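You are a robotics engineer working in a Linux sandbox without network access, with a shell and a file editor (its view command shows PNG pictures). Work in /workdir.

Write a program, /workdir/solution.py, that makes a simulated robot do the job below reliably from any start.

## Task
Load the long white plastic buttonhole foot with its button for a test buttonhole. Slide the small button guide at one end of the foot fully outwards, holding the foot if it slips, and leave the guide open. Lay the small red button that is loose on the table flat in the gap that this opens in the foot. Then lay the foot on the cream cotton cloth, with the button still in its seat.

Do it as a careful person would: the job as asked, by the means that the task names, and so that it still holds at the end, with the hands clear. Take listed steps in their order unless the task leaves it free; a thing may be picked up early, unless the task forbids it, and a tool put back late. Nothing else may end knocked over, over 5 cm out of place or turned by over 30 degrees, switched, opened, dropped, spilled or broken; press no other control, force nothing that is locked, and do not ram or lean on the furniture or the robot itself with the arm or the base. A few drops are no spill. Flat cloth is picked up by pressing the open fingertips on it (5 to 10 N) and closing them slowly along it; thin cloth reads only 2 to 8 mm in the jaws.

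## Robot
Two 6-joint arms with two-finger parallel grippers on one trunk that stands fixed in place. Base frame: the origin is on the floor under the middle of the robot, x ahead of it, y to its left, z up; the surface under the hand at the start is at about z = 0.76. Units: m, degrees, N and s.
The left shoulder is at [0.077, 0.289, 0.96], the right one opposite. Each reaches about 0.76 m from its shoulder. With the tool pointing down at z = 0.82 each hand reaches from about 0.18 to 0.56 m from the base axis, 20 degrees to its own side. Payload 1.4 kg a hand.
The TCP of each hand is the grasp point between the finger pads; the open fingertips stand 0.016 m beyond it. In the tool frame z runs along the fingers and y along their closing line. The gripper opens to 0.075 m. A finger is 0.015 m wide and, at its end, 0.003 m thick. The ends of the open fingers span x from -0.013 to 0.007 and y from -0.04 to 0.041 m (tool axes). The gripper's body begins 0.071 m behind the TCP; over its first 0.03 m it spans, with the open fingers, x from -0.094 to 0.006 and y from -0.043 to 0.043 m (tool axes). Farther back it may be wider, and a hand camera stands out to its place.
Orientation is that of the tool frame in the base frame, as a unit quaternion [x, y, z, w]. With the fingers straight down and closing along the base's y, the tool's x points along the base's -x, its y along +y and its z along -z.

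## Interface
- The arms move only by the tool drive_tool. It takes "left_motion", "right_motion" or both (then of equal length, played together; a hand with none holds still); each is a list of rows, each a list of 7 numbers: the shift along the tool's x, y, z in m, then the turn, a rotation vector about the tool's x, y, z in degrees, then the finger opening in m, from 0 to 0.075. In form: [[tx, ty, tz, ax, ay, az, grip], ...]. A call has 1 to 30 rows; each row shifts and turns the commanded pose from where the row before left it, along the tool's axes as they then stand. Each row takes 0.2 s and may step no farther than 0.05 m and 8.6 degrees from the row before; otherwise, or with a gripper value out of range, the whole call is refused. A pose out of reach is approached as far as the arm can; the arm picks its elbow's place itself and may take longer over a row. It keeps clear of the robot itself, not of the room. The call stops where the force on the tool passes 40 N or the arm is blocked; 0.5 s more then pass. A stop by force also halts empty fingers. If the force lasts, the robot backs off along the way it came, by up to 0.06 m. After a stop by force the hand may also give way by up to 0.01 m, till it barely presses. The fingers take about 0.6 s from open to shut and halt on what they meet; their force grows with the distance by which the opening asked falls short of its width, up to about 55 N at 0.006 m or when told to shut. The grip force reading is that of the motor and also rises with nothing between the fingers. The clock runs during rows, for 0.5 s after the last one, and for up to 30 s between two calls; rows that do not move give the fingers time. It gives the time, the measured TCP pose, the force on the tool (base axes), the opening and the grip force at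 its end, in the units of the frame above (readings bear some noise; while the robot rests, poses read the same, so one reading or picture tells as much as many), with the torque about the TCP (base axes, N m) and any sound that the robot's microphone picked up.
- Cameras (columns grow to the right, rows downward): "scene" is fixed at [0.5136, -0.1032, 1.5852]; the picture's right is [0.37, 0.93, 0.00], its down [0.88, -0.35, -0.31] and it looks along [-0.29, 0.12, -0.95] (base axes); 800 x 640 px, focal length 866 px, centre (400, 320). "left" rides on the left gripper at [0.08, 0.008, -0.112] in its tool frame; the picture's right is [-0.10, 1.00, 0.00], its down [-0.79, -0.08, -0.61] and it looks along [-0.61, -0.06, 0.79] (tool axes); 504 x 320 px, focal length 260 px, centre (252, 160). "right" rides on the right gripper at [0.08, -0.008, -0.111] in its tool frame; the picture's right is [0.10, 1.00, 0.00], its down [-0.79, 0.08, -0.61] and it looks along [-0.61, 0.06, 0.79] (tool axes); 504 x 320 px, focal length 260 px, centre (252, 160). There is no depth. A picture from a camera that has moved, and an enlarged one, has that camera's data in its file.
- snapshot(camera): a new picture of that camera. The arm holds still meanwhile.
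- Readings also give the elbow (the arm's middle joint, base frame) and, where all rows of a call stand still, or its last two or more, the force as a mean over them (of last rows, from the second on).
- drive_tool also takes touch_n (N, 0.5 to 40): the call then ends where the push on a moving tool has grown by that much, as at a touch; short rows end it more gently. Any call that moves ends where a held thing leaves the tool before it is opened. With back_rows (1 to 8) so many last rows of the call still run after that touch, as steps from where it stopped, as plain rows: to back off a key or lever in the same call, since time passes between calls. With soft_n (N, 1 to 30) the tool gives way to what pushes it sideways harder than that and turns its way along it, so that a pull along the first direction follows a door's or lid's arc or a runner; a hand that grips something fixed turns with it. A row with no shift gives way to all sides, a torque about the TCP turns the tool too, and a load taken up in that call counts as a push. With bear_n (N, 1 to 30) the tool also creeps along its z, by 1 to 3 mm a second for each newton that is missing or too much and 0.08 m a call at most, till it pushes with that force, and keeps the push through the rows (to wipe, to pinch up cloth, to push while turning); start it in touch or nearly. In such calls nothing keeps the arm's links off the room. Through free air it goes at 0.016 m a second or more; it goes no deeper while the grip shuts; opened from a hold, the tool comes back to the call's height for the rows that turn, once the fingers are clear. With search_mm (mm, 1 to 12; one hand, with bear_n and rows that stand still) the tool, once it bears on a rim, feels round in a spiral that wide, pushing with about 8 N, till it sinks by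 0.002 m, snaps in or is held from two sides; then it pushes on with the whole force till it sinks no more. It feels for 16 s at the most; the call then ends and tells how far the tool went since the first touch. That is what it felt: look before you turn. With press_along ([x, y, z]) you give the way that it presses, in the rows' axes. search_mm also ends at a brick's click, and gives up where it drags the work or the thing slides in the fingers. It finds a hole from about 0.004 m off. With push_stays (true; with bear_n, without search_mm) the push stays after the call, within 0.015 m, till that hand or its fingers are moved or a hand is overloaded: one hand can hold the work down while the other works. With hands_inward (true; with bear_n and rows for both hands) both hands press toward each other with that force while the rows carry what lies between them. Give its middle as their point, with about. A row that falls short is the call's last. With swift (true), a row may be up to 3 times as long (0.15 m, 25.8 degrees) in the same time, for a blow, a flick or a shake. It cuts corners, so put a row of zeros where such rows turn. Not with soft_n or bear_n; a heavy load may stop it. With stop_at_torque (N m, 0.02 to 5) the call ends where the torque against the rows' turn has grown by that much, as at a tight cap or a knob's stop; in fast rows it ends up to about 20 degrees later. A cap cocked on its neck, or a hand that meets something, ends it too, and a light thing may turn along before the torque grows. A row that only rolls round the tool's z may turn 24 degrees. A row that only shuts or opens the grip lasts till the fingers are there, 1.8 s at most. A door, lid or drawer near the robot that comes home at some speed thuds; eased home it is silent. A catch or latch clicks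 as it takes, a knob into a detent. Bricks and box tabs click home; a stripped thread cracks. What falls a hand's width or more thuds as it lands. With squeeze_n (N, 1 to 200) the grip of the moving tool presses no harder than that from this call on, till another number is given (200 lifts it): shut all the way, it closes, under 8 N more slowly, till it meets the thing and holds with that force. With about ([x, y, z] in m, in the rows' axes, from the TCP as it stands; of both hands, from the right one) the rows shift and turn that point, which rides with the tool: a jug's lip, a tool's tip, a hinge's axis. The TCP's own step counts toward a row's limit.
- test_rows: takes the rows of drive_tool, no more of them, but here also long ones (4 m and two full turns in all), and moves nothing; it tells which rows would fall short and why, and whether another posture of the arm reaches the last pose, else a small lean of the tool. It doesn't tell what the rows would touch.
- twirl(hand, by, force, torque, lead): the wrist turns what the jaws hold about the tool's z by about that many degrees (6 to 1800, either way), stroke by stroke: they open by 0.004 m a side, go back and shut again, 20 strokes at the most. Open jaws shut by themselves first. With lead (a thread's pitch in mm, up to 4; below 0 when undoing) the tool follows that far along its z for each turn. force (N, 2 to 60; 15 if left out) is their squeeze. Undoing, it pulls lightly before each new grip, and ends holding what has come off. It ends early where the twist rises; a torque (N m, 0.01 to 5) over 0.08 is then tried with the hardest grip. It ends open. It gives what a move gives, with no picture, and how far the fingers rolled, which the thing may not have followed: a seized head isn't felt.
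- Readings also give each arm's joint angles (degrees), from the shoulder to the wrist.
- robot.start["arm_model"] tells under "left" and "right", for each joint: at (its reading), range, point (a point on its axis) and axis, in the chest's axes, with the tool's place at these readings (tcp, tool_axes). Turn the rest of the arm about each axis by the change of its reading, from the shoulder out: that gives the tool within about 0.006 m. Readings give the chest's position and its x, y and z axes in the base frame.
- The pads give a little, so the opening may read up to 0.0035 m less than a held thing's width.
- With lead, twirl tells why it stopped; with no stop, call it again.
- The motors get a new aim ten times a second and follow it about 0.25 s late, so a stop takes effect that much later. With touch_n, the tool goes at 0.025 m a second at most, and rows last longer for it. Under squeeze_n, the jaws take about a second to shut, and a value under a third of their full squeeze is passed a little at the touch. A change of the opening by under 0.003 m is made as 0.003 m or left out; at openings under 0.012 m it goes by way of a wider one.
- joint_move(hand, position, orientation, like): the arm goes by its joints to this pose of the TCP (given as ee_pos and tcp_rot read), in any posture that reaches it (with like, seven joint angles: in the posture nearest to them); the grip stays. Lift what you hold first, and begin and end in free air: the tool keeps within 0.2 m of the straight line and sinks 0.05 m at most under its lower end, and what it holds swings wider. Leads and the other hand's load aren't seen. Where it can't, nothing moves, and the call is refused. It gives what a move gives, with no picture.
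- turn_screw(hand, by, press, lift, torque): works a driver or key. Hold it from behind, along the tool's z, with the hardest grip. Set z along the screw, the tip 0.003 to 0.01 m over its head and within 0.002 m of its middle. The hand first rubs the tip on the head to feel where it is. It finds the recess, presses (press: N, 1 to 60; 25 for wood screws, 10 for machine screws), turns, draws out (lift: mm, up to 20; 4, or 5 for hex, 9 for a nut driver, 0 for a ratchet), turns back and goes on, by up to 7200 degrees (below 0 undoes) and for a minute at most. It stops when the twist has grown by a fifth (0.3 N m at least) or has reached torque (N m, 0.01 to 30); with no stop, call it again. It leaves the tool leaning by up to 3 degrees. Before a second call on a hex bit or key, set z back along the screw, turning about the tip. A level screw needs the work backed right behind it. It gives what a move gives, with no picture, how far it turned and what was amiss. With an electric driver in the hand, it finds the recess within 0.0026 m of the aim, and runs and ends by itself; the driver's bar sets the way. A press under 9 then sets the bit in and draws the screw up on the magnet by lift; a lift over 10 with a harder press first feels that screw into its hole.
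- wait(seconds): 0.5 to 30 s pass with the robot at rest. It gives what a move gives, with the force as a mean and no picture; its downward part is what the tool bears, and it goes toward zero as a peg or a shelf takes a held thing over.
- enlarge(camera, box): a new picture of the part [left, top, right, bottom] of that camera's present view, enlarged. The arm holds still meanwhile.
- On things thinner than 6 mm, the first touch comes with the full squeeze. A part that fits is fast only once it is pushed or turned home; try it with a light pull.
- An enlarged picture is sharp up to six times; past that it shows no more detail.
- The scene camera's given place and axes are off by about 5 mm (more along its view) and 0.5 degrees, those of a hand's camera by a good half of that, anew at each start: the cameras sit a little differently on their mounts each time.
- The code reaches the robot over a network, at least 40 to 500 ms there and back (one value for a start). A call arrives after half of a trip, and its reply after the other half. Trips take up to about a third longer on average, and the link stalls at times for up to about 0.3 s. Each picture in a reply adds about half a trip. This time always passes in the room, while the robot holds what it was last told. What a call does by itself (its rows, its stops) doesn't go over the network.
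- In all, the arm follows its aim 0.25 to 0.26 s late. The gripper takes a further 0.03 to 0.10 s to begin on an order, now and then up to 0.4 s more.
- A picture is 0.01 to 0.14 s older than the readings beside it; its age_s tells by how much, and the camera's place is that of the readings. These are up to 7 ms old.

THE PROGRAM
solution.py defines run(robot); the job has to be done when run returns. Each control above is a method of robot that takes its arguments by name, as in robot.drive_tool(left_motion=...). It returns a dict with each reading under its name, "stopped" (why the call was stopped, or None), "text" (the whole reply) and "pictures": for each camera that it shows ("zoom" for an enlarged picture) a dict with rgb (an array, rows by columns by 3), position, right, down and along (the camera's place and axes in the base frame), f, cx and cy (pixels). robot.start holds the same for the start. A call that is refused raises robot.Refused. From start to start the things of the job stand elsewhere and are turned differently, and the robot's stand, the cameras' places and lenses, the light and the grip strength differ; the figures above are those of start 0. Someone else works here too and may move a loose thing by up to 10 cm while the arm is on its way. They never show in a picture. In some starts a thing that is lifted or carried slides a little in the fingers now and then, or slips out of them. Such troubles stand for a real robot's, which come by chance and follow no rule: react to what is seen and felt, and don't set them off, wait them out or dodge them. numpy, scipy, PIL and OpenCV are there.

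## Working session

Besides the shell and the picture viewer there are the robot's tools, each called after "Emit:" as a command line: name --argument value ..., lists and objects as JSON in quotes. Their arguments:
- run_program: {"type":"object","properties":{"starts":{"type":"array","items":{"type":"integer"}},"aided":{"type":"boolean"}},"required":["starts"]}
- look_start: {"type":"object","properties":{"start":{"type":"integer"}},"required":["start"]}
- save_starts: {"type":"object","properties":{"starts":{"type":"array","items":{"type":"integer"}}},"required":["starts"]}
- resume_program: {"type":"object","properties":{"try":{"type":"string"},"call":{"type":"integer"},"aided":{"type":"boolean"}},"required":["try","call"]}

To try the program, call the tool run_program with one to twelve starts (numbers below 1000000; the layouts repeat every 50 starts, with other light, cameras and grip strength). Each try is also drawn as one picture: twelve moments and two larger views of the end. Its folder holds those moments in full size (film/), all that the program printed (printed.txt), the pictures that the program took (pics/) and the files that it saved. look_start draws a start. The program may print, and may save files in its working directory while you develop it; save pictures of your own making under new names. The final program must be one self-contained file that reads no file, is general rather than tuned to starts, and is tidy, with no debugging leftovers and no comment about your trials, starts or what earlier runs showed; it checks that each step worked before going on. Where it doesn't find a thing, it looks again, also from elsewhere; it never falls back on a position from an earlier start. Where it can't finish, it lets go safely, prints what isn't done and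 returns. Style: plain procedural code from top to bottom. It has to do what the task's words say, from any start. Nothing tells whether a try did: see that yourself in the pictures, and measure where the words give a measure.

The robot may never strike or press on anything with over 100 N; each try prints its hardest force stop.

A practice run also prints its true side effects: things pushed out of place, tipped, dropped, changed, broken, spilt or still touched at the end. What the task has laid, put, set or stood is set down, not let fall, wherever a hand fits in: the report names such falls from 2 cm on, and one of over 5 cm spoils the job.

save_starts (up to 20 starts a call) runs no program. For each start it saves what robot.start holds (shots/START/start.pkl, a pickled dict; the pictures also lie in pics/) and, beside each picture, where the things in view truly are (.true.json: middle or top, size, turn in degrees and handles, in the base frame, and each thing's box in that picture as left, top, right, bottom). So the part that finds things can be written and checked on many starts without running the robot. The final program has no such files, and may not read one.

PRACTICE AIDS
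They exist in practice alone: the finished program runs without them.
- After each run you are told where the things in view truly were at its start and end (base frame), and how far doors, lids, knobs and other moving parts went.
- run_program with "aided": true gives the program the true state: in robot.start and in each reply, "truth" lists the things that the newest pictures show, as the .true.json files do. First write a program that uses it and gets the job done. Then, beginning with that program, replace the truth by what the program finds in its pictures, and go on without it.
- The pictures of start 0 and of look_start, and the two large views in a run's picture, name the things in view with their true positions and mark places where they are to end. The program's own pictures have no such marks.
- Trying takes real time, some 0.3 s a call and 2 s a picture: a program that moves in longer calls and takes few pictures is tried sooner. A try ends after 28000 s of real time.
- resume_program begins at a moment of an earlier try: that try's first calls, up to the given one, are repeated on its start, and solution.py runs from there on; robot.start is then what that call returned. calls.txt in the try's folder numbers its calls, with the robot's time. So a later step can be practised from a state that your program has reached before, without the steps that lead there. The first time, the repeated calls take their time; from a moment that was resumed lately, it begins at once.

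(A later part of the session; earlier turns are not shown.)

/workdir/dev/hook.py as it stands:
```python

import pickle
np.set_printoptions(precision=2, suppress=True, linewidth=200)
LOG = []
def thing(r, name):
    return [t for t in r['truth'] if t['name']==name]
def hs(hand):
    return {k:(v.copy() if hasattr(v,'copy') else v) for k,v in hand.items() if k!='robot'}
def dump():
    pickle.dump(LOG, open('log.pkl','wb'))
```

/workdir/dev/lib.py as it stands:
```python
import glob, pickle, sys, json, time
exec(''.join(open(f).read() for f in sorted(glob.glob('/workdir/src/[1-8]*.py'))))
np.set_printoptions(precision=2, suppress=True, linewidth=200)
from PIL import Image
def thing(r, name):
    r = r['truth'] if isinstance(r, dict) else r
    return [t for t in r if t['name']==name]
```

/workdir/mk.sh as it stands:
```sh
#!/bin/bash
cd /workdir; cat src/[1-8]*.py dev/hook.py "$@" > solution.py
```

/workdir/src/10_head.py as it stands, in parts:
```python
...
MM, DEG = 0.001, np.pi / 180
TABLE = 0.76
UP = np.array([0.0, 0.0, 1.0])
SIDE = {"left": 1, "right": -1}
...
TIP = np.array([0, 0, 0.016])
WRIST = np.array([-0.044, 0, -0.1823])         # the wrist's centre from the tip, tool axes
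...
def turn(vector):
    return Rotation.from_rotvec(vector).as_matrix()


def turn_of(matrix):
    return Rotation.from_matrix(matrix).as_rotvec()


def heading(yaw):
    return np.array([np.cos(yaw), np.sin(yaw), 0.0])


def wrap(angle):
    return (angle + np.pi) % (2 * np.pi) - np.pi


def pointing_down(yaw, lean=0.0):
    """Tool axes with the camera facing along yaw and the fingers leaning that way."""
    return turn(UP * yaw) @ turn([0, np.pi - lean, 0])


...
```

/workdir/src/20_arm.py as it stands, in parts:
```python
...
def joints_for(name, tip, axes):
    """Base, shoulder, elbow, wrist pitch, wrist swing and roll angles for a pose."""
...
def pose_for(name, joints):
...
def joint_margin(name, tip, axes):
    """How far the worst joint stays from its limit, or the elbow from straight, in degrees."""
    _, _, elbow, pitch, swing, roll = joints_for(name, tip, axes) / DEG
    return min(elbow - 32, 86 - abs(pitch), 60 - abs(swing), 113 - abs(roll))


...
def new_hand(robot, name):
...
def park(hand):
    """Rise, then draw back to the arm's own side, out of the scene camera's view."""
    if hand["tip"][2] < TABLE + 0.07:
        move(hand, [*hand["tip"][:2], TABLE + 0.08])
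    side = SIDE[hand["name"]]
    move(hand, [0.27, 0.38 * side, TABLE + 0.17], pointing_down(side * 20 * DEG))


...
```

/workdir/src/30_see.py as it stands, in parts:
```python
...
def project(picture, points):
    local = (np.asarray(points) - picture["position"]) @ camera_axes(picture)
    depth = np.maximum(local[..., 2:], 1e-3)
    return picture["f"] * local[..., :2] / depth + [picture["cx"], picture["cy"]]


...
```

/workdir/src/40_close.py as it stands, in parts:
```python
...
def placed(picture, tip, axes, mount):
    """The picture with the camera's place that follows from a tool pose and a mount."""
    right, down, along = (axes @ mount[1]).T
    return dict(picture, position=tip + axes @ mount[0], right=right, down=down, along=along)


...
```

```bash
cd /workdir; cut -c1-700 runs/009_start28/printed.txt
```

```text
clock: 160.3
left_ee_pos: [0.2687, 0.3815, 0.945]
left_tcp_rot: [-0.173, 0.985, 0.004, 0.002]
left_ft_force: [-1.2, -0.7, 0.0]
left_torque: [-0.01, -0.06, 0.06]
left_finger_gap: 0.0748
left_gripper_force: 0.0
left_joint angles: [-20.8, -0.6, 0.0, 113.1, 67.2, 90.4, -0.9]
left_elbow: [0.076, 0.3059, 1.2239]
right_ee_pos: [0.3522, 0.062, 0.8229]
right_tcp_rot: [-0.071, 0.997, 0.019, 0.0]
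right_ft_force: [-1.2, -2.1, 1.8]
right_torque: [-0.01, 0.08, 0.02]
right_finger_gap: 0.0746
right_gripper_force: 0.2
right_joint angles: [47.1, 57.6, 0.0, 55.0, 66.0, 88.4, 38.9]
right_elbow: [0.225, -0.122, 1.1021]
right joints allow a turn about the tool's z of: [80.0, -160.0]
chest position: [0.0001, 0.0001, 0.96]
chest axes: [[1.0, 0.0, 0.0], [0.0, 1.0, 0.0], [0.0, 0.0, 1.0]]
[0.3521, 0.0623, 0.8229, 0.3521, 0.0623, 0.8229, 0.3521, 0.0623, 0.8229, 0.3521, 0.0623, 0.8229, 0.3521, 0.0623, 0.8229, 0.3521, 0.0623, 0.8229, 0.3521, 0.0623, 0.8229, 0.3521, 0.0623, 0.8229, 0.3521, 0.0623, 0.8229, 0.3521, 0.0623, 0.8229, 0.3521, 0.0623, 0.8229, 0.3521, 0.0623, 0.8229, 0.3521, 0.0623, 0.8229, 0.3521, 0.0623, 0.8229, 0.3521, 0.0623, 0.8229, 0.3521, 0.0623, 0.8229, 0.3521, 0.0623, 0.8229, 0.3521, 0.0623, 0.8229, 0.3521, 0.0623, 0.8229, 0.3521, 0.0623, 0.8229, 0.3521, 0.0623, 0.8229, 0.3521, 0.0623, 0.8229, 0.3521, 0.0623, 0.8229, 0.3521, 0.0623, 0.8229, 0.3521, 0.0623, 0.8229, 0.3521, 0.0623, 0.8229, 0.3521, 0.0623, 0.8229, 0.3521, 0.0623, 0.8229, 0.3521, 0.0623, 0.8229, 0.3
[0.352, 0.0623, 0.8229, 0.352, 0.0623, 0.8229, 0.352, 0.0623, 0.8229, 0.352, 0.0623, 0.8229, 0.352, 0.0623, 0.8229, 0.352, 0.0623, 0.8229, 0.352, 0.0623, 0.8229, 0.352, 0.0623, 0.8229, 0.352, 0.0623, 0.8229, 0.352, 0.0623, 0.8229, 0.352, 0.0623, 0.8229, 0.352, 0.0623, 0.8229, 0.352, 0.0623, 0.8229, 0.352, 0.0623, 0.8229, 0.352, 0.0623, 0.8229, 0.352, 0.0623, 0.8229, 0.352, 0.0623, 0.8229, 0.352, 0.0623, 0.8229, 0.352, 0.0623, 0.8229, 0.352, 0.0623, 0.8229, 0.352, 0.0623, 0.8229, 0.352, 0.0623, 0.8229, 0.352, 0.0623, 0.8229, 0.352, 0.0623, 0.8229, 0.352, 0.0623, 0.8229, 0.352, 0.0623, 0.8229, 0.352, 0.0623, 0.8229, 0.352, 0.0623, 0.8229, 0.352, 0.0623, 0.8229, 0.352, 0.0623, 0.8229, 0.352, 0.
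[0.352, 0.0623, 0.8228, 0.352, 0.0623, 0.8228, 0.352, 0.0623, 0.8228, 0.352, 0.0623, 0.8228, 0.352, 0.0623, 0.8228, 0.352, 0.0623, 0.8228, 0.352, 0.0623, 0.8228, 0.352, 0.0623, 0.8228, 0.352, 0.0623, 0.8228, 0.352, 0.0623, 0.8228, 0.352, 0.0623, 0.8228, 0.352, 0.0623, 0.8228, 0.352, 0.0623, 0.8228, 0.352, 0.0623, 0.8228, 0.352, 0.0623, 0.8228, 0.352, 0.0623, 0.8228, 0.352, 0.0623, 0.8228, 0.352, 0.0623, 0.8228, 0.352, 0.0623, 0.8228, 0.352, 0.0623, 0.8228, 0.352, 0.0623, 0.8228, 0.352, 0.0623, 0.8228, 0.352, 0.0623, 0.8228, 0.352, 0.0623, 0.8228, 0.352, 0.0623, 0.8228, 0.352, 0.0623, 0.8228, 0.352, 0.0623, 0.8228, 0.352, 0.0623, 0.8228, 0.352, 0.0623, 0.8228, 0.352, 0.0623, 0.8228, 0.352, 0.
clock: 163.8
left_ee_pos: [0.2687, 0.3815, 0.945]
left_tcp_rot: [-0.173, 0.985, 0.004, 0.002]
left_ft_force: [-1.2, -1.4, 0.0]
left_torque: [0.04, -0.03, 0.05]
left_finger_gap: 0.0748
left_gripper_force: 0.0
left_joint angles: [-20.8, -0.6, 0.0, 113.1, 67.2, 90.4, -0.9]
left_elbow: [0.076, 0.3059, 1.2239]
right_ee_pos: [0.3482, 0.06, 0.8172]
right_tcp_rot: [-0.073, 0.997, 0.014, -0.006]
right_ft_force: [-6.5, -7.8, -0.3]
right_torque: [0.01, -0.04, 0.02]
right_finger_gap: 0.0746
right_gripper_force: 0.1
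right_joint angles: [47.3, 57.6, 0.0, 56.3, 65.4, 88.4, 39.0]
right_elbow: [0.2251, -0.121, 1.102]
right joints allow a turn about the tool's z of: [80.0, -160.0]
chest position: [0.0001, 0.0001, 0.96]
chest axes: [[1.0, 0.0, 0.0], [0.0, 1.0, 0.0], [0.0, 0.0, 1.0]]
moved [0.3456, 0.0579, 0.8284, 0.3456, 0.0579, 0.8284, 0.3456, 0.0579, 0.8284, 0.3456, 0.0579, 0.8284, 0.3456, 0.0579, 0.8284, 0.3456, 0.0579, 0.8284, 0.3456, 0.0579, 0.8284, 0.3456, 0.0579, 0.8284, 0.3456, 0.0579, 0.8284, 0.3456, 0.0579, 0.8284, 0.3456, 0.0579, 0.8284, 0.3456, 0.0579, 0.8284, 0.3456, 0.0579, 0.8284, 0.3456, 0.0579, 0.8284, 0.3456, 0.0579, 0.8284, 0.3456, 0.0579, 0.8284, 0.3456, 0.0579, 0.8284, 0.3456, 0.0579, 0.8284, 0.3456, 0.0579, 0.8284, 0.3456, 0.0579, 0.8284, 0.3456, 0.0579, 0.8284, 0.3456, 0.0579, 0.8284, 0.3456, 0.0579, 0.8284, 0.3456, 0.0579, 0.8284, 0.3456, 0.0579, 0.8284, 0.3456, 0.0579, 0.8284, 0.3456, 0.0579, 0.8284, 0.3456, 0.0579, 0.8284, 0.3456, 0.0579, 0.828
  pic [270.9  35.8 942.2] [-0.42 -0.24 -0.33]
  wait [0.3456, 0.058, 0.8284, 0.3456, 0.058, 0.8284, 0.3456, 0.058, 0.8284, 0.3456, 0.058, 0.8284, 0.3456, 0.058, 0.8284, 0.3456, 0.058, 0.8284, 0.3456, 0.058, 0.8284, 0.3456, 0.058, 0.8284, 0.3456, 0.058, 0.8284, 0.3456, 0.058, 0.8284, 0.3456, 0.058, 0.8284, 0.3456, 0.058, 0.8284, 0.3456, 0.058, 0.8284, 0.3456, 0.058, 0.8284, 0.3456, 0.058, 0.8284, 0.3456, 0.058, 0.8284, 0.3456, 0.058, 0.8284, 0.3456, 0.058, 0.8284, 0.3456, 0.058, 0.8284, 0.3456, 0.058, 0.8284, 0.3456, 0.058, 0.8284, 0.3456, 0.058, 0.8284, 0.3456, 0.058, 0.8284, 0.3456, 0.058, 0.8284, 0.3456, 0.058, 0.8284, 0.3456, 0.058, 0.8284, 0.3456, 0.058, 0.8284, 0.3456, 0.058, 0.8284, 0.3456, 0.058, 0.8284, 0.3456, 0.058, 0.8284, 0.
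  wait [0.3457, 0.0583, 0.8287, 0.3457, 0.0583, 0.8287, 0.3457, 0.0583, 0.8287, 0.3457, 0.0583, 0.8287, 0.3457, 0.0583, 0.8287, 0.3457, 0.0583, 0.8287, 0.3457, 0.0583, 0.8287, 0.3457, 0.0583, 0.8287, 0.3457, 0.0583, 0.8287, 0.3457, 0.0583, 0.8287, 0.3457, 0.0583, 0.8287, 0.3457, 0.0583, 0.8287, 0.3457, 0.0583, 0.8287, 0.3457, 0.0583, 0.8287, 0.3457, 0.0583, 0.8287, 0.3457, 0.0583, 0.8287, 0.3457, 0.0583, 0.8287, 0.3457, 0.0583, 0.8287, 0.3457, 0.0583, 0.8287, 0.3457, 0.0583, 0.8287, 0.3457, 0.0583, 0.8287, 0.3457, 0.0583, 0.8287, 0.3457, 0.0583, 0.8287, 0.3457, 0.0583, 0.8287, 0.3457, 0.0583, 0.8287, 0.3457, 0.0583, 0.8287, 0.3457, 0.0583, 0.8287, 0.3457, 0.0583, 0.8287, 0.3457, 0.0583, 0.82
  pic [270.9  36.  942.5] [-0.3  -0.42 -0.18]
moved [0.3444, 0.057, 0.8453, 0.3444, 0.057, 0.8453, 0.3444, 0.057, 0.8453, 0.3444, 0.057, 0.8453, 0.3444, 0.057, 0.8453, 0.3444, 0.057, 0.8453, 0.3444, 0.057, 0.8453, 0.3444, 0.057, 0.8453, 0.3444, 0.057, 0.8453, 0.3444, 0.057, 0.8453, 0.3444, 0.057, 0.8453, 0.3444, 0.057, 0.8453, 0.3444, 0.057, 0.8453, 0.3444, 0.057, 0.8453, 0.3444, 0.057, 0.8453, 0.3444, 0.057, 0.8453, 0.3444, 0.057, 0.8453, 0.3444, 0.057, 0.8453, 0.3444, 0.057, 0.8453, 0.3444, 0.057, 0.8453, 0.3444, 0.057, 0.8453, 0.3444, 0.057, 0.8453, 0.3444, 0.057, 0.8453, 0.3444, 0.057, 0.8453, 0.3444, 0.057, 0.8453, 0.3444, 0.057, 0.8453, 0.3444, 0.057, 0.8453, 0.3444, 0.057, 0.8453, 0.3444, 0.057, 0.8453, 0.3444, 0.057, 0.8453, 0.3
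  pic [270.7  36.  960.1] [0.17 0.15 0.27]
  wait [0.3448, 0.0571, 0.8456, 0.3448, 0.0571, 0.8456, 0.3448, 0.0571, 0.8456, 0.3448, 0.0571, 0.8456, 0.3448, 0.0571, 0.8456, 0.3448, 0.0571, 0.8456, 0.3448, 0.0571, 0.8456, 0.3448, 0.0571, 0.8456, 0.3448, 0.0571, 0.8456, 0.3448, 0.0571, 0.8456, 0.3448, 0.0571, 0.8456, 0.3448, 0.0571, 0.8456, 0.3448, 0.0571, 0.8456, 0.3448, 0.0571, 0.8456, 0.3448, 0.0571, 0.8456, 0.3448, 0.0571, 0.8456, 0.3448, 0.0571, 0.8456, 0.3448, 0.0571, 0.8456, 0.3448, 0.0571, 0.8456, 0.3448, 0.0571, 0.8456, 0.3448, 0.0571, 0.8456, 0.3448, 0.0571, 0.8456, 0.3448, 0.0571, 0.8456, 0.3448, 0.0571, 0.8456, 0.3448, 0.0571, 0.8456, 0.3448, 0.0571, 0.8456, 0.3448, 0.0571, 0.8456, 0.3448, 0.0571, 0.8456, 0.3448, 0.0571, 0.84
  wait [0.345, 0.0575, 0.846, 0.345, 0.0575, 0.846, 0.345, 0.0575, 0.846, 0.345, 0.0575, 0.846, 0.345, 0.0575, 0.846, 0.345, 0.0575, 0.846, 0.345, 0.0575, 0.846, 0.345, 0.0575, 0.846, 0.345, 0.0575, 0.846, 0.345, 0.0575, 0.846, 0.345, 0.0575, 0.846, 0.345, 0.0575, 0.846, 0.345, 0.0575, 0.846, 0.345, 0.0575, 0.846, 0.345, 0.0575, 0.846, 0.345, 0.0575, 0.846, 0.345, 0.0575, 0.846, 0.345, 0.0575, 0.846, 0.345, 0.0575, 0.846, 0.345, 0.0575, 0.846, 0.345, 0.0575, 0.846, 0.345, 0.0575, 0.846, 0.345, 0.0575, 0.846, 0.345, 0.0575, 0.846, 0.345, 0.0575, 0.846, 0.345, 0.0575, 0.846, 0.345, 0.0575, 0.846, 0.345, 0.0575, 0.846, 0.345, 0.0575, 0.846, 0.345, 0.0575, 0.846, 0.345, 0.0575, 0.846, 0.345, 0.0
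  pic [270.8  36.1 960.5] [-0.35 -0.02  0.  ]
moved [0.3461, 0.0581, 0.8689, 0.3461, 0.0581, 0.8689, 0.3461, 0.0581, 0.8689, 0.3461, 0.0581, 0.8689, 0.3461, 0.0581, 0.8689, 0.3461, 0.0581, 0.8689, 0.3461, 0.0581, 0.8689, 0.3461, 0.0581, 0.8689, 0.3461, 0.0581, 0.8689, 0.3461, 0.0581, 0.8689, 0.3461, 0.0581, 0.8689, 0.3461, 0.0581, 0.8689, 0.3461, 0.0581, 0.8689, 0.3461, 0.0581, 0.8689, 0.3461, 0.0581, 0.8689, 0.3461, 0.0581, 0.8689, 0.3461, 0.0581, 0.8689, 0.3461, 0.0581, 0.8689, 0.3461, 0.0581, 0.8689, 0.3461, 0.0581, 0.8689, 0.3461, 0.0581, 0.8689, 0.3461, 0.0581, 0.8689, 0.3461, 0.0581, 0.8689, 0.3461, 0.0581, 0.8689, 0.3461, 0.0581, 0.8689, 0.3461, 0.0581, 0.8689, 0.3461, 0.0581, 0.8689, 0.3461, 0.0581, 0.8689, 0.3461, 0.0581, 0.868
  pic [271.6  36.6 982.9] [0.   0.38 0.02]
  wait [0.3464, 0.0578, 0.8689, 0.3464, 0.0578, 0.8689, 0.3464, 0.0578, 0.8689, 0.3464, 0.0578, 0.8689, 0.3464, 0.0578, 0.8689, 0.3464, 0.0578, 0.8689, 0.3464, 0.0578, 0.8689, 0.3464, 0.0578, 0.8689, 0.3464, 0.0578, 0.8689, 0.3464, 0.0578, 0.8689, 0.3464, 0.0578, 0.8689, 0.3464, 0.0578, 0.8689, 0.3464, 0.0578, 0.8689, 0.3464, 0.0578, 0.8689, 0.3464, 0.0578, 0.8689, 0.3464, 0.0578, 0.8689, 0.3464, 0.0578, 0.8689, 0.3464, 0.0578, 0.8689, 0.3464, 0.0578, 0.8689, 0.3464, 0.0578, 0.8689, 0.3464, 0.0578, 0.8689, 0.3464, 0.0578, 0.8689, 0.3464, 0.0578, 0.8689, 0.3464, 0.0578, 0.8689, 0.3464, 0.0578, 0.8689, 0.3464, 0.0578, 0.8689, 0.3464, 0.0578, 0.8689, 0.3464, 0.0578, 0.8689, 0.3464, 0.0578, 0.86
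  wait [0.3464, 0.0579, 0.8691, 0.3464, 0.0579, 0.8691, 0.3464, 0.0579, 0.8691, 0.3464, 0.0579, 0.8691, 0.3464, 0.0579, 0.8691, 0.3464, 0.0579, 0.8691, 0.3464, 0.0579, 0.8691, 0.3464, 0.0579, 0.8691, 0.3464, 0.0579, 0.8691, 0.3464, 0.0579, 0.8691, 0.3464, 0.0579, 0.8691, 0.3464, 0.0579, 0.8691, 0.3464, 0.0579, 0.8691, 0.3464, 0.0579, 0.8691, 0.3464, 0.0579, 0.8691, 0.3464, 0.0579, 0.8691, 0.3464, 0.0579, 0.8691, 0.3464, 0.0579, 0.8691, 0.3464, 0.0579, 0.8691, 0.3464, 0.0579, 0.8691, 0.3464, 0.0579, 0.8691, 0.3464, 0.0579, 0.8691, 0.3464, 0.0579, 0.8691, 0.3464, 0.0579, 0.8691, 0.3464, 0.0579, 0.8691, 0.3464, 0.0579, 0.8691, 0.3464, 0.0579, 0.8691, 0.3464, 0.0579, 0.8691, 0.3464, 0.0579, 0.86
  pic [271.8  36.4 983. ] [-0.11  0.6  -0.05]
{'stopped': None, 'text': 'every row is in reach', 'every row is in reach': '', 'truth': [{'name': 'button guide plate', 'centre': [0.28, 0.087, 0.763], 'handles': [[0.272, 0.098, 0.766]], 'moves': 'slides', 'axis': [-0.64, 0.76, 0.0], 'now': 0.012, 'shut_open': [0.012, 0.028]}, {'name': 'small button', 'centre': [0.374, 0.088, 0.761], 'size': [0.015, 0.015, 0.003], 'yaw': 105.0, 'tilt': 0, 'foot_top_z': [0.76, 0.763]}, {'name': 'white buttonhole foot', 'centre': [0.315, 0.044, 0.764], 'size': [0.024, 0.107, 0.009], 'yaw': 40.0, 'tilt': 0, 'foot_top_z': [0.76, 0.769]}, {'name': 'cotton sample piece', 'centre': [0.47, 0.032, 0.76], 'corners': [[0.544, -0.03, 0.761], [0.538, 0.098, 0.76], [0.3
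```

```bash
cd /workdir; python -c "
import pickle
s=pickle.load(open('shots/0/start.pkl','rb'))
for n in ('left','right'):
    m=s['arm_model'][n]
    print(n,[j['range'] for j in m['joints']] if 'joints' in m else m)
" | cut -c1-900
cat > dev/e6.py <<'E'
def run(robot):
    h = new_hand(robot, 'right')
    print(joints_for('right',h['tip'],h['read_axes'])/DEG)
    r = robot.drive_tool(right_motion=[[0,0,0.003,0,0,0,0.075]]); print([l for l in r['text'].split('\n') if not l.startswith(('left','chest'))])
    r = robot.drive_tool(right_motion=[[0,0,-0.003,0,0,0,0.075]]); print([l for l in r['text'].split('\n') if not l.startswith(('left','chest'))])
    for d in np.r_[np.eye(3),-np.eye(3)]:
        print(d, robot.test_rows(right_motion=[[*(d*0.02),0,0,0,0.075]])['text'])
E
./mk.sh dev/e6.py
```

```text
left {'at': [33.05, 19.77, 0.0, 93.53, 66.34, 89.6, 32.83], 'range': [[-148.0, 173.0], [-88.0, 118.0], [0.0, 0.0], [2.0, 175.0], [-88.0, 88.0], [2.0, 178.0], [-118.0, 118.0]], 'point': [[0.06, 0.3, -0.0409], [0.0767, 0.2891, 0.0], [0.0767, 0.2891, 0.0], [0.1516, 0.2404, 0.2484], [0.3601, 0.1047, 0.2067], [0.3936, 0.0829, 0.1329], [0.3605, 0.1041, 0.0974]], 'axis': [[0.0, 0.0, -1.0], [0.5454, 0.8382, 0.0], [0.0, 0.0, 0.0], [0.5454, 0.8382, 0.0], [0.5454, 0.8382, 0.0], [0.8381, -0.5454, 0.0063], [-0.0015, 0.0093, 1.0]], 'slides': [False, False, False, False, False, False, False], 'tcp': [0.3167, 0.1031, -0.0337], 'tool_axes': [[-1.0, 0.004, -0.0015], [0.004, 1.0, -0.0093], [0.0015, -0.0093, -1.0]]}
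right {'at': [17.06, 14.81, 0.0, 93.78, 71.24, 89.6, 17.11], 'range': [[-148.0, 173.0], [-88.0, 118.0], [0.0, 0.0], [2.0, 175.0], [-88.0, 88.0], [2.0, 178.0], [-118.0, 118.0]], 'point': [[0.06, -0.3, -0.0409], [0.0791, -0.2941, 0.0], [0.0791, -0.2941, 0.0], [0.1436, -0.2743, 0.2552], [0.3839, -0.2005, 0.234], [0.4219, -0.1889, 0.1601], [0.3842, -0.2002, 0.1247]], 'axis': [[0.0, 0.0, 1.0], [-0.2934, 0.956, 0.0], [0.0, 0.0, 0.0], [-0.2934, 0.956, 0.0], [-0.2934, 0.956, 0.0], [-0.956, -0.2934, -0.0029], [0.0007, 0.0075, -1.0]], 'slides': [False, False, False, False, False, False, False], 'tcp': [0.3403, -0.1992, -0.0063], 'tool_axes': [[-1.0, 0.0008, -0.0007], [0.0008, 1.0, 0.0075], [0.0007, 0.0075, -1.0]]}
```

Emit:
resume_program --try "007_start28" --call 115 --aided true

```text
start 28: the program ran to its end; ended at 130 s after 9 calls; force stops 0; side effects: none; picture: runs/010_start28/film.png
truly, at the start (base frame, m): button guide plate middle [0.28, 0.087, 0.763], slid to 0.012 (shut 0.012, open 0.028); small button middle [0.374, 0.088, 0.761], turned 105.0 degrees; button seat top [0.274, 0.095, 0.763], turned 40.0 degrees; white buttonhole foot middle [0.315, 0.044, 0.764], turned 40.0 degrees; cotton sample piece middle [0.47, 0.032, 0.76], its own corners [[0.391, 0.097, 0.761], [0.397, -0.031, 0.76], [0.544, -0.03, 0.761], [0.538, 0.098, 0.76]], 100% lying open; small button middle [0.41, -0.072, 0.761], turned -27.0 degrees; buttonhole foot carriage middle [0.332, 0.026, 0.762], slid to -0.0 (shut 0.0, open 0.034); zigzag presser foot middle [0.465, -0.165, 0.763], turned -90.0 degrees; large button middle [0.515, -0.065, 0.761], turned -77.0 degrees; spare bobbin middle [0.475, -0.225, 0.766], turned -52.0 degrees; lint brush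 middle [0.399, 0.308, 0.763], turned -78.0 degrees; cloth offcut middle [0.439, 0.218, 0.761], its own corners [[0.398, 0.243, 0.76], [0.43, 0.18, 0.76], [0.479, 0.192, 0.76], [0.447, 0.255, 0.76]], 100% lying open; thimble middle [0.48, 0.315, 0.771], turned -90.0 degrees; accessory tray middle [0.571, -0.246, 0.812], slid to 0.0 (shut 0.0, open 0.1); tailors chalk middle [0.519, 0.172, 0.763], turned -64.0 degrees; needle bar middle [0.6, -0.301, 0.918], slid to 0.0 (shut 0.0, open 0.03)
truly, at the end (base frame, m): button guide plate middle [0.28, 0.087, 0.763], slid to 0.012 (shut 0.012, open 0.028); small button middle [0.374, 0.088, 0.761], turned 105.0 degrees; button seat top [0.274, 0.095, 0.763], turned 40.0 degrees; white buttonhole foot middle [0.315, 0.044, 0.764], turned 40.0 degrees; cotton sample piece middle [0.47, 0.032, 0.76], its own corners [[0.391, 0.097, 0.761], [0.397, -0.031, 0.76], [0.544, -0.03, 0.761], [0.538, 0.098, 0.76]], 100% lying open; buttonhole foot carriage middle [0.332, 0.026, 0.762], slid to -0.0 (shut 0.0, open 0.034); small button middle [0.41, -0.072, 0.761], turned -27.0 degrees; cloth offcut middle [0.439, 0.218, 0.761], its own corners [[0.398, 0.243, 0.76], [0.43, 0.18, 0.76], [0.479, 0.192, 0.76], [0.447, 0.255, 0.76]], 100% lying open; lint brush middle [0.399, 0.308, 0.763], turned -78.0 degrees; tailors chalk middle [0.519, 0.172, 0.763], turned -64.0 degrees; thimble middle [0.48, 0.315, 0.771], turned -90.0 degrees; large button middle [0.515, -0.065, 0.761], turned -77.0 degrees; zigzag presser foot middle [0.465, -0.165, 0.763], turned -90.0 degrees; creased cotton piece middle [0.478, 0.581, 0.773], its own corners [[0.373, 0.713, 0.774], [0.367, 0.47, 0.783], [0.567, 0.456, 0.774], [0.577, 0.699, 0.773]], 100%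 lying open; pressing board middle [0.475, 0.585, 0.766], turned -90.0 degrees; small button middle [0.591, 0.215, 0.765], turned -11.0 degrees
truly, parts that move: button guide plate slides from 12 (shut) to 28 (open) mm: 12 at the start, 12 to 12 on the way, 12 at the end; buttonhole foot carriage slides from 0 (shut) to 34 (open) mm: -0 at the start, -0 to -0 on the way, -0 at the end; accessory tray slides from 0 (shut) to 100 (open) mm: 0 at the start, 0 to 0 on the way, 0 at the end; needle bar slides from 0 (shut) to 30 (open) mm: 0 at the start, 0 to 0 on the way, 0 at the end; presser foot holder slides from 0 (shut) to 7 (open) mm: 0.1 at the start, 0.1 to 0.1 on the way, 0.1 at the end
[ 67.56  46.04  79.5   54.11  -0.09 -75.83]
['clock: 128.7', 'right_ee_pos: [0.2657, 0.0856, 0.8094]', 'right_tcp_rot: [0.949, -0.314, 0.001, -0.003]', 'right_ft_force: [1.6, 3.8, 0.8]', 'right_torque: [-0.04, 0.21, 0.01]', 'right_finger_gap: 0.0746', 'right_gripper_force: 0.0', 'right_joint angles: [67.6, 46.0, 0.0, 79.7, 54.0, 90.1, -75.9]', 'right_elbow: [0.14, -0.106, 1.1441]', "right hand out of reach, approached as far as the arm can: row 1 (row 1: the arm would meet the robot's body; short by 0.003 m and 0.0 degrees)", "right joints allow a turn about the tool's z of: [200.0, -40.0]"]
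['clock: 129.5', 'right_ee_pos: [0.2654, 0.0856, 0.8097]', 'right_tcp_rot: [0.95, -0.313, 0.001, -0.003]', 'right_ft_force: [1.6, 4.9, -0.7]', 'right_torque: [0.0, 0.16, -0.02]', 'right_finger_gap: 0.0746', 'right_gripper_force: 0.0', 'right_joint angles: [67.6, 45.9, 0.0, 79.7, 54.0, 90.1, -75.9]', 'right_elbow: [0.14, -0.106, 1.1441]', "right joints allow a turn about the tool's z of: [200.0, -40.0]"]
[1. 0. 0.] every row is in reach
[0. 1. 0.] right hand would fall short: row 1 (row 1: the arm would meet the robot's body; short by 0.009 m and 0.0 degrees; no clear posture reaches the last pose from here; it does with the tool turned by [-12.0, 9.0, 0.0] degrees about the base axes)
[0. 0. 1.] right hand would fall short: row 1 (row 1: the arm would meet the robot's body; short by 0.017 m and 0.0 degrees; no clear posture reaches the last pose from here; it does with the tool turned by [-12.0, 9.0, 0.0] degrees about the base axes)
[-1. -0. -0.] right hand would fall short: row 1 (row 1: the arm would meet the robot's body; short by 0.011 m and 0.0 degrees; no clear posture reaches the last pose from here; it does with the tool turned by [-12.0, 9.0, 0.0] degrees about the base axes)
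[-0. -1. -0.] every row is in reach
[-0. -0. -1.] every row is in reach
```

```bash
cd /workdir; cat > dev/e6.py <<'E'
import re
def rows_of(name, aims):
    rows=[]
    for a,b in zip(aims,aims[1:]):
        (tip0, axes0), (tip1, axes1) = pose_for(name, a), pose_for(name, b)
        shift = axes0.T @ (tip1 - axes1 @ TIP - tip0) + TIP
        rows.append([*shift.tolist(), *(turn_of(axes0.T @ axes1) / DEG).tolist(), 0.075])
    return rows
def run(robot):
    hands = [new_hand(robot, n) for n in SIDE]
    for h in hands: park(h)
    for h in hands:
        n=h['name']; s=-SIDE[n]
        for lean in (0,20):
          for z in (-0.015,0.03):
            for roll in (-100,-50,0,50,100):
              if n=='left' and (z>0 or lean): continue
              out=[]
              for rad in (0.3,0.35,0.4,0.44,0.48,0.52):
                tip=np.array([0.06+rad,0.3*SIDE[n],TABLE+z]); R=turn([0,-lean*DEG,0])@pointing_down(roll*DEG*s)
                if joint_margin(n,tip,R)<-8: out.append('--'); continue
                q=joints_for(n,tip,R)
                aims=[h['aim']+(q+[s*40*DEG-q[0],0,0,0,0,0]-h['aim'])*t for t in np.linspace(0,1,7)]
                aims+=[np.r_[s*(40+2*k)*DEG,q[1:]] for k in range(1,24)]
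                t=robot.test_rows(**{n+'_motion':rows_of(n,aims)})['text']
                m=re.search(r'row (\d+): ([^;]*)',t)
                out.append('ok' if not m else '%d%s'%(40+2*(int(m[1])-7),'' if 'body' in m[2] else '('+m[2][:25]+')'))
              print(n,'lean',lean,'z',z,'yawoff',roll,out)
E
./mk.sh dev/e6.py
```

```text
(no output)
```

Emit:
run_program --starts '[28]' --aided true

```text
start 28: the program ran to its end; ended at 22 s after 145 calls; force stops 0; side effects: none; picture: runs/011_start28/film.png
truly, at the start (base frame, m): button guide plate middle [0.28, 0.087, 0.763], slid to 0.012 (shut 0.012, open 0.028); small button middle [0.374, 0.088, 0.761], turned 105.0 degrees; button seat top [0.274, 0.095, 0.763], turned 40.0 degrees; white buttonhole foot middle [0.315, 0.044, 0.764], turned 40.0 degrees; cotton sample piece middle [0.47, 0.032, 0.76], its own corners [[0.391, 0.097, 0.761], [0.397, -0.031, 0.76], [0.544, -0.03, 0.761], [0.538, 0.098, 0.76]], 100% lying open; small button middle [0.41, -0.072, 0.761], turned -27.0 degrees; buttonhole foot carriage middle [0.332, 0.026, 0.762], slid to -0.0 (shut 0.0, open 0.034); zigzag presser foot middle [0.465, -0.165, 0.763], turned -90.0 degrees; large button middle [0.515, -0.065, 0.761], turned -77.0 degrees; spare bobbin middle [0.475, -0.225, 0.766], turned -52.0 degrees; lint brush middle [0.399, 0.308, 0.763], turned -78.0 degrees; cloth offcut middle [0.439, 0.218, 0.761], its own corners [[0.398, 0.243, 0.76], [0.43, 0.18, 0.76], [0.479, 0.192, 0.76], [0.447, 0.255, 0.76]], 100% lying open; thimble middle [0.48, 0.315, 0.771], turned -90.0 degrees; accessory tray middle [0.571, -0.246, 0.812], slid to 0.0 (shut 0.0, open 0.1); tailors chalk middle [0.519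, 0.172, 0.763], turned -64.0 degrees; needle bar middle [0.6, -0.301, 0.918], slid to 0.0 (shut 0.0, open 0.03)
truly, at the end (base frame, m): button guide plate middle [0.28, 0.087, 0.763], slid to 0.012 (shut 0.012, open 0.028); small button middle [0.374, 0.088, 0.761], turned 105.0 degrees; button seat top [0.274, 0.095, 0.763], turned 40.0 degrees; white buttonhole foot middle [0.315, 0.044, 0.764], turned 40.0 degrees; cotton sample piece middle [0.47, 0.032, 0.76], its own corners [[0.391, 0.097, 0.761], [0.397, -0.031, 0.76], [0.544, -0.03, 0.761], [0.538, 0.098, 0.76]], 100% lying open; lint brush middle [0.399, 0.308, 0.763], turned -78.0 degrees; thimble middle [0.48, 0.315, 0.771], turned -90.0 degrees; cloth offcut middle [0.439, 0.218, 0.761], its own corners [[0.398, 0.243, 0.76], [0.43, 0.18, 0.76], [0.479, 0.192, 0.76], [0.447, 0.255, 0.76]], 100% lying open; spare bobbin middle [0.475, -0.225, 0.766], turned -52.0 degrees; sewing machine middle [0.592, -0.37, 0.937], turned -90.0 degrees; creased cotton piece middle [0.478, 0.581, 0.773], its own corners [[0.373, 0.713, 0.774], [0.367, 0.47, 0.783], [0.567, 0.456, 0.774], [0.577, 0.699, 0.773]], 100% lying open; zigzag presser foot middle [0.465, -0.165, 0.763], turned -90.0 degrees; pressing board middle [0.475, 0.585, 0.766], turned -90.0 degrees; accessory tray middle [0.571, -0.246, 0.812], slid to 0.0 (shut 0.0, open 0.1); tailors chalk middle [0.519, 0.172, 0.763], turned -64.0 degrees; small button middle [0.41, -0.072, 0.761], turned -27.0 degrees
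truly, parts that move: button guide plate slides from 12 (shut) to 28 (open) mm: 12 at the start, 12 to 12 on the way, 12 at the end; buttonhole foot carriage slides from 0 (shut) to 34 (open) mm: -0 at the start, -0 to -0 on the way, -0 at the end; accessory tray slides from 0 (shut) to 100 (open) mm: 0 at the start, 0 to 0 on the way, 0 at the end; needle bar slides from 0 (shut) to 30 (open) mm: 0 at the start, 0 to 0 on the way, 0 at the end; presser foot holder slides from 0 (shut) to 7 (open) mm: 0.1 at the start, 0.1 to 0.1 on the way, 0.1 at the end
left lean 0 z -0.015 yawoff -100 ['52', '58', '62', '66', '68', '70']
left lean 0 z -0.015 yawoff -50 ['58', '62', '66', '68', '70', '--']
left lean 0 z -0.015 yawoff 0 ['58', '62', '66', '68', '70', '--']
left lean 0 z -0.015 yawoff 50 ['58', '62', '64', '66', '68', '--']
left lean 0 z -0.015 yawoff 100 ['52', '58', '64', '66', '68', '70']
right lean 0 z -0.015 yawoff -100 ['52', '58', '62', '66', '68', '70']
right lean 0 z -0.015 yawoff -50 ['58', '62', '66', '68', '70', '--']
right lean 0 z -0.015 yawoff 0 ['58', '62', '66', '68', '70', '--']
right lean 0 z -0.015 yawoff 50 ['58', '62', '64', '66', '68', '--']
right lean 0 z -0.015 yawoff 100 ['52', '58', '64', '66', '68', '70']
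right lean 0 z 0.03 yawoff -100 ['52', '58', '62', '66', '68', '70']
right lean 0 z 0.03 yawoff -50 ['58', '62', '66', '68', '70', '--']
right lean 0 z 0.03 yawoff 0 ['58', '62', '66', '68', '70', '--']
right lean 0 z 0.03 yawoff 50 ['58', '62', '66', '68', '68', '--']
right lean 0 z 0.03 yawoff 100 ['52', '58', '64', '66', '68', '70']
right lean 20 z -0.015 yawoff -100 ['38', '54', '54', '56', '66', '68']
right lean 20 z -0.015 yawoff -50 ['38', '40', '50', '54', '56', '60']
right lean 20 z -0.015 yawoff 0 ['48', '60', '64', '66', '68', '70']
right lean 20 z -0.015 yawoff 50 ['56', '60', '64', '66', '68', '70']
right lean 20 z -0.015 yawoff 100 ['48', '56', '62', '66', '68', '70']
right lean 20 z 0.03 yawoff -100 ['46', '54', '60', '64', '66', '68']
right lean 20 z 0.03 yawoff -50 ['56', '60', '64', '66', '68', '70']
right lean 20 z 0.03 yawoff 0 ['54', '60', '64', '66', '68', '70']
right lean 20 z 0.03 yawoff 50 ['56', '60', '64', '66', '68', '70']
right lean 20 z 0.03 yawoff 100 ['48', '56', '62', '66', '68', '70']
```

```bash
cd /workdir; python - <<'E'
import re
s=open('src/20_arm.py').read()
s=s.replace('''    """How far the worst joint stays from its limit, or the elbow from straight, in degrees."""
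    _, _, elbow, pitch, swing, roll = joints_for(name, tip, axes) / DEG
    return min(elbow - 32, 86 - abs(pitch), 60 - abs(swing), 113 - abs(roll))''','''    """Degrees left to the nearest limit: a joint's stop, a straight elbow or the robot's body."""
    _, _, elbow, pitch, swing, roll = joints_for(name, tip, axes) / DEG
    body = ((tip + axes @ WRIST)[0] - 0.25) / (2 * MM)
    return min(elbow - 32, 86 - abs(pitch), 60 - abs(swing), 113 - abs(roll), body)''')
open('src/20_arm.py','w').write(s)
E
cat > dev/t.py <<'E'
exec(open('dev/lib.py').read())
def least_lean(n,p,yaws,zs=(0.0,0.035)):
    for lean in (0,5,10,15,20,25,30,35):
        for y in yaws:
            if min(joint_margin(n,p+UP*z,pointing_down(y,lean*DEG)) for z in zs)>2: return lean
    return 99
for s in range(40):
    T=json.load(open(f'shots/{s}/pics/000_scene.true.json')); T=T if isinstance(T,list) else T.get('things',T)
    if not thing(T,'white buttonhole foot'): print(s,'no foot'); continue
    f=thing(T,'white buttonhole foot')[0]; yaw=(f['yaw']+90)*DEG; c=np.array([*f['centre'][:2],TABLE])
    cl=thing(T,'cotton sample piece'); cl=np.array([*cl[0]['centre'][:2],TABLE]) if cl else None
    bs=[np.array([*b['centre'][:2],TABLE]) for b in thing(T,'small button') if b['centre'][2]<0.763 and (cl is None or np.linalg.norm(np.array(b['centre'][:2])-cl[:2]-[-0.06,-0.104])>0.02)]
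    o=f'{s} foot {c[:2]} {wrap(yaw)/DEG:.0f} btn {bs[0][:2] if bs else None} cl {cl[:2] if cl is not None else None}'
    for n in SIDE:
        a=least_lean(n,c+0.06*heading(yaw),[yaw+np.pi/2,yaw-np.pi/2])
        b=least_lean(n,bs[0],np.arange(0,360,15)*DEG) if bs else -1
        p=least_lean(n,c+0.0665*heading(yaw),[yaw,yaw+np.pi]); 
        g=least_lean(n,c+0.02*heading(yaw),[yaw,yaw+np.pi])
        d=least_lean(n,cl,np.array([41,139,-41,-139])*DEG) if cl is not None else -1
        o+=f' | {n[0]} open {a} pick {b} seat {p} grip {g} lay {d}'
    print(o)
E
python dev/t.py
```

```text
0 foot [ 0.36 -0.03] -99 btn [0.43 0.05] cl [ 0.52 -0.02] | l open 0 pick 0 seat 5 grip 0 lay 20 | r open 0 pick 0 seat 0 grip 0 lay 15
1 foot [0.38 0.02] -54 btn [0.36 0.13] cl [ 0.52 -0.02] | l open 0 pick 0 seat 5 grip 0 lay 20 | r open 0 pick 0 seat 0 grip 0 lay 15
2 foot [ 0.29 -0.05] -43 btn [0.3  0.07] cl [ 0.47 -0.02] | l open 0 pick 0 seat 5 grip 0 lay 0 | r open 0 pick 0 seat 0 grip 0 lay 0
3 foot [ 0.34 -0.03] 167 btn [0.38 0.09] cl [ 0.52 -0.07] | l open 0 pick 0 seat 0 grip 0 lay 25 | r open 0 pick 0 seat 0 grip 0 lay 0
4 foot [ 0.35 -0.  ] 94 btn [0.3  0.04] cl [ 0.47 -0.02] | l open 0 pick 0 seat 0 grip 0 lay 0 | r open 0 pick 0 seat 0 grip 0 lay 0
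5 foot [0.33 0.04] -29 btn [0.37 0.1 ] cl [ 0.47 -0.02] | l open 0 pick 0 seat 0 grip 0 lay 0 | r open 0 pick 0 seat 0 grip 0 lay 0
6 foot [ 0.34 -0.06] 119 btn [0.41 0.01] cl [ 0.52 -0.07] | l open 0 pick 0 seat 0 grip 0 lay 25 | r open 0 pick 0 seat 0 grip 0 lay 0
7 foot [ 0.39 -0.02] -72 btn [0.48 0.04] cl [ 0.57 -0.07] | l open 0 pick 0 seat 10 grip 0 lay 35 | r open 0 pick 15 seat 0 grip 0 lay 20
8 foot [ 0.35 -0.01] 4 btn [0.38 0.03] cl [ 0.52 -0.07] | l open 0 pick 0 seat 0 grip 0 lay 25 | r open 0 pick 0 seat 0 grip 0 lay 0
9 foot [ 0.38 -0.05] 176 btn [0.38 0.06] cl [ 0.57 -0.02] | l open 0 pick 0 seat 0 grip 0 lay 30 | r open 0 pick 0 seat 0 grip 0 lay 25
10 foot [ 0.28 -0.03] -90 btn [0.36 0.01] cl [ 0.47 -0.07] | l open 0 pick 0 seat 0 grip 0 lay 20 | r open 0 pick 0 seat 0 grip 0 lay 0
11 foot [ 0.32 -0.03] -52 btn [0.4  0.06] cl [ 0.52 -0.02] | l open 0 pick 0 seat 5 grip 0 lay 20 | r open 0 pick 0 seat 0 grip 0 lay 15
12 foot [0.38 0.06] 89 btn [0.48 0.17] cl [0.57 0.03] | l open 0 pick 0 seat 0 grip 0 lay 25 | r open 15 pick 35 seat 15 grip 5 lay 30
13 foot [0.35 0.04] 141 btn [0.33 0.14] cl [0.52 0.03] | l open 0 pick 0 seat 0 grip 0 lay 0 | r open 0 pick 0 seat 0 grip 0 lay 25
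14 foot [0.43 0.03] -64 btn [0.37 0.09] cl [ 0.57 -0.02] | l open 0 pick 0 seat 10 grip 0 lay 30 | r open 5 pick 0 seat 0 grip 0 lay 25
15 foot [0.38 0.04] 46 btn [0.4  0.15] cl [0.52 0.03] | l open 0 pick 0 seat 0 grip 0 lay 0 | r open 99 pick 20 seat 15 grip 5 lay 25
16 foot [ 0.28 -0.07] -64 btn [0.36 0.03] cl [ 0.47 -0.07] | l open 0 pick 0 seat 10 grip 0 lay 20 | r open 0 pick 0 seat 0 grip 0 lay 0
17 foot [ 0.4  -0.04] 70 btn [0.42 0.05] cl [ 0.57 -0.02] | l open 0 pick 0 seat 0 grip 0 lay 30 | r open 0 pick 0 seat 0 grip 0 lay 25
18 foot [ 0.34 -0.03] 122 btn [0.41 0.07] cl [ 0.52 -0.02] | l open 0 pick 0 seat 0 grip 0 lay 20 | r open 0 pick 0 seat 0 grip 0 lay 15
19 foot [ 0.36 -0.11] -8 btn [ 0.34 -0.01] cl [ 0.52 -0.07] | l open 25 pick 0 seat 25 grip 15 lay 25 | r open 0 pick 0 seat 0 grip 0 lay 0
20 foot [ 0.32 -0.03] -114 btn [0.28 0.06] cl [ 0.47 -0.02] | l open 0 pick 0 seat 0 grip 0 lay 0 | r open 0 pick 0 seat 0 grip 0 lay 0
21 foot [0.32 0.02] -19 btn [0.31 0.06] cl [ 0.47 -0.02] | l open 0 pick 0 seat 0 grip 0 lay 0 | r open 0 pick 0 seat 0 grip 0 lay 0
22 foot [0.41 0.01] -64 btn [0.42 0.1 ] cl [ 0.52 -0.07] | l open 0 pick 0 seat 10 grip 0 lay 25 | r open 0 pick 15 seat 0 grip 0 lay 0
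23 foot [0.34 0.09] -141 btn [0.38 0.18] cl [0.52 0.03] | l open 0 pick 0 seat 0 grip 0 lay 0 | r open 0 pick 25 seat 0 grip 0 lay 25
24 foot [0.38 0.03] -19 btn [0.43 0.09] cl [ 0.52 -0.02] | l open 0 pick 0 seat 5 grip 0 lay 20 | r open 5 pick 15 seat 0 grip 0 lay 15
25 foot [ 0.38 -0.02] -148 btn [0.4  0.08] cl [ 0.52 -0.02] | l open 0 pick 0 seat 0 grip 0 lay 20 | r open 0 pick 0 seat 0 grip 0 lay 15
26 foot [ 0.4  -0.01] -95 btn [0.43 0.09] cl [ 0.52 -0.02] | l open 5 pick 0 seat 5 grip 0 lay 20 | r open 0 pick 15 seat 0 grip 0 lay 15
27 foot [0.48 0.13] -3 btn [0.43 0.19] cl [0.57 0.03] | l open 0 pick 0 seat 10 grip 0 lay 25 | r open 99 pick 35 seat 99 grip 99 lay 30
28 foot [0.32 0.04] 130 btn [0.37 0.09] cl [0.47 0.03] | l open 0 pick 0 seat 0 grip 0 lay 0 | r open 0 pick 0 seat 0 grip 0 lay 15
29 foot [ 0.33 -0.01] 103 btn [0.37 0.04] cl [ 0.52 -0.07] | l open 0 pick 0 seat 0 grip 0 lay 25 | r open 0 pick 0 seat 0 grip 0 lay 0
30 foot [0.38 0.04] -135 btn [0.35 0.11] cl [0.52 0.03] | l open 0 pick 0 seat 0 grip 0 lay 0 | r open 0 pick 0 seat 0 grip 0 lay 25
31 foot [0.35 0.04] 70 btn [0.42 0.06] cl [ 0.52 -0.02] | l open 0 pick 0 seat 0 grip 0 lay 20 | r open 0 pick 0 seat 10 grip 0 lay 15
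32 foot [ 0.41 -0.05] -124 btn [0.47 0.06] cl [ 0.57 -0.07] | l open 10 pick 0 seat 0 grip 0 lay 35 | r open 0 pick 20 seat 0 grip 0 lay 20
33 foot [ 0.32 -0.06] -1 btn [0.44 0.05] cl [ 0.52 -0.07] | l open 0 pick 0 seat 0 grip 0 lay 25 | r open 0 pick 0 seat 0 grip 0 lay 0
34 foot [0.47 0.07] -90 btn [0.49 0.17] cl [0.57 0.03] | l open 5 pick 0 seat 5 grip 0 lay 25 | r open 10 pick 99 seat 10 grip 20 lay 30
35 foot [0.37 0.02] 169 btn [0.44 0.05] cl [ 0.52 -0.07] | l open 0 pick 0 seat 0 grip 0 lay 25 | r open 0 pick 0 seat 0 grip 0 lay 0
36 foot [0.39 0.07] 8 btn [0.39 0.17] cl [0.57 0.03] | l open 0 pick 0 seat 0 grip 0 lay 25 | r open 20 pick 25 seat 20 grip 10 lay 30
37 foot [0.41 0.04] -81 btn [0.41 0.12] cl [0.52 0.03] | l open 0 pick 0 seat 0 grip 0 lay 0 | r open 0 pick 20 seat 0 grip 0 lay 25
38 foot [0.42 0.03] 19 btn [0.37 0.1 ] cl [ 0.57 -0.02] | l open 0 pick 0 seat 0 grip 0 lay 30 | r open 30 pick 0 seat 20 grip 10 lay 25
39 foot [0.31 0.05] -180 btn [0.28 0.11] cl [0.47 0.03] | l open 99 pick 0 seat 0 grip 0 lay 0 | r open 99 pick 0 seat 0 grip 0 lay 15
```

```bash
cd /workdir; cat > dev/t.py <<'E'
exec(open('dev/lib.py').read())
M=pickle.load(open('dev/mounts.pkl','rb'))
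L=pickle.load(open('runs/007_start20/log.pkl','rb'))
FINGER = [[(6.5,-1,0.5),(6.5,3.5,0.5),(-6,-1,0.5),(-6,3.5,0.5),(7.5,-1,-34),(7.5,12,-34),(-36,-1,-34)],
          [(7.5,-1,-34),(7.5,12,-34),(-36,-1,-34),(8,-1,-72),(8,32,-72),(-65,-1,-68)]]
def over(z,gap,m):
    p=placed(z,np.zeros(3),np.eye(3),m); im=z['rgb'].copy(); im=np.uint8(255*(im/255)**0.6)
    for sd in (-1,1):
        for part in FINGER:
            P=(np.array(part)*MM+[0,gap/2,0])*[1,sd,1]
            cv2.polylines(im,[cv2.convexHull(np.int32(project(p,P)))],True,(255,0,0),1)
    return im
ims=[]
for n in SIDE:
    e=[e for e in L if e[0]=='view' and e[1]['name']==n][3]; ims.append(over(e[2],e[1]['gap'],M[20,n]))
    e=[e for e in L if e[0]=='cal' and e[1]['name']==n][2]; ims.append(over(e[2],e[1]['gap'],M[20,n]))
sc=[cv2.resize(pickle.load(open(f'runs/007_start{s}/log.pkl','rb'))[0][1]['pictures']['scene']['rgb'],(400,320),interpolation=cv2.INTER_AREA) for s in (4,28)]
Image.fromarray(np.vstack([np.hstack(ims[:2]+sc[:1]),np.hstack(ims[2:]+sc[1:])])).save('pics/a.png')
E
python dev/t.py
```

```text
(no output)
```

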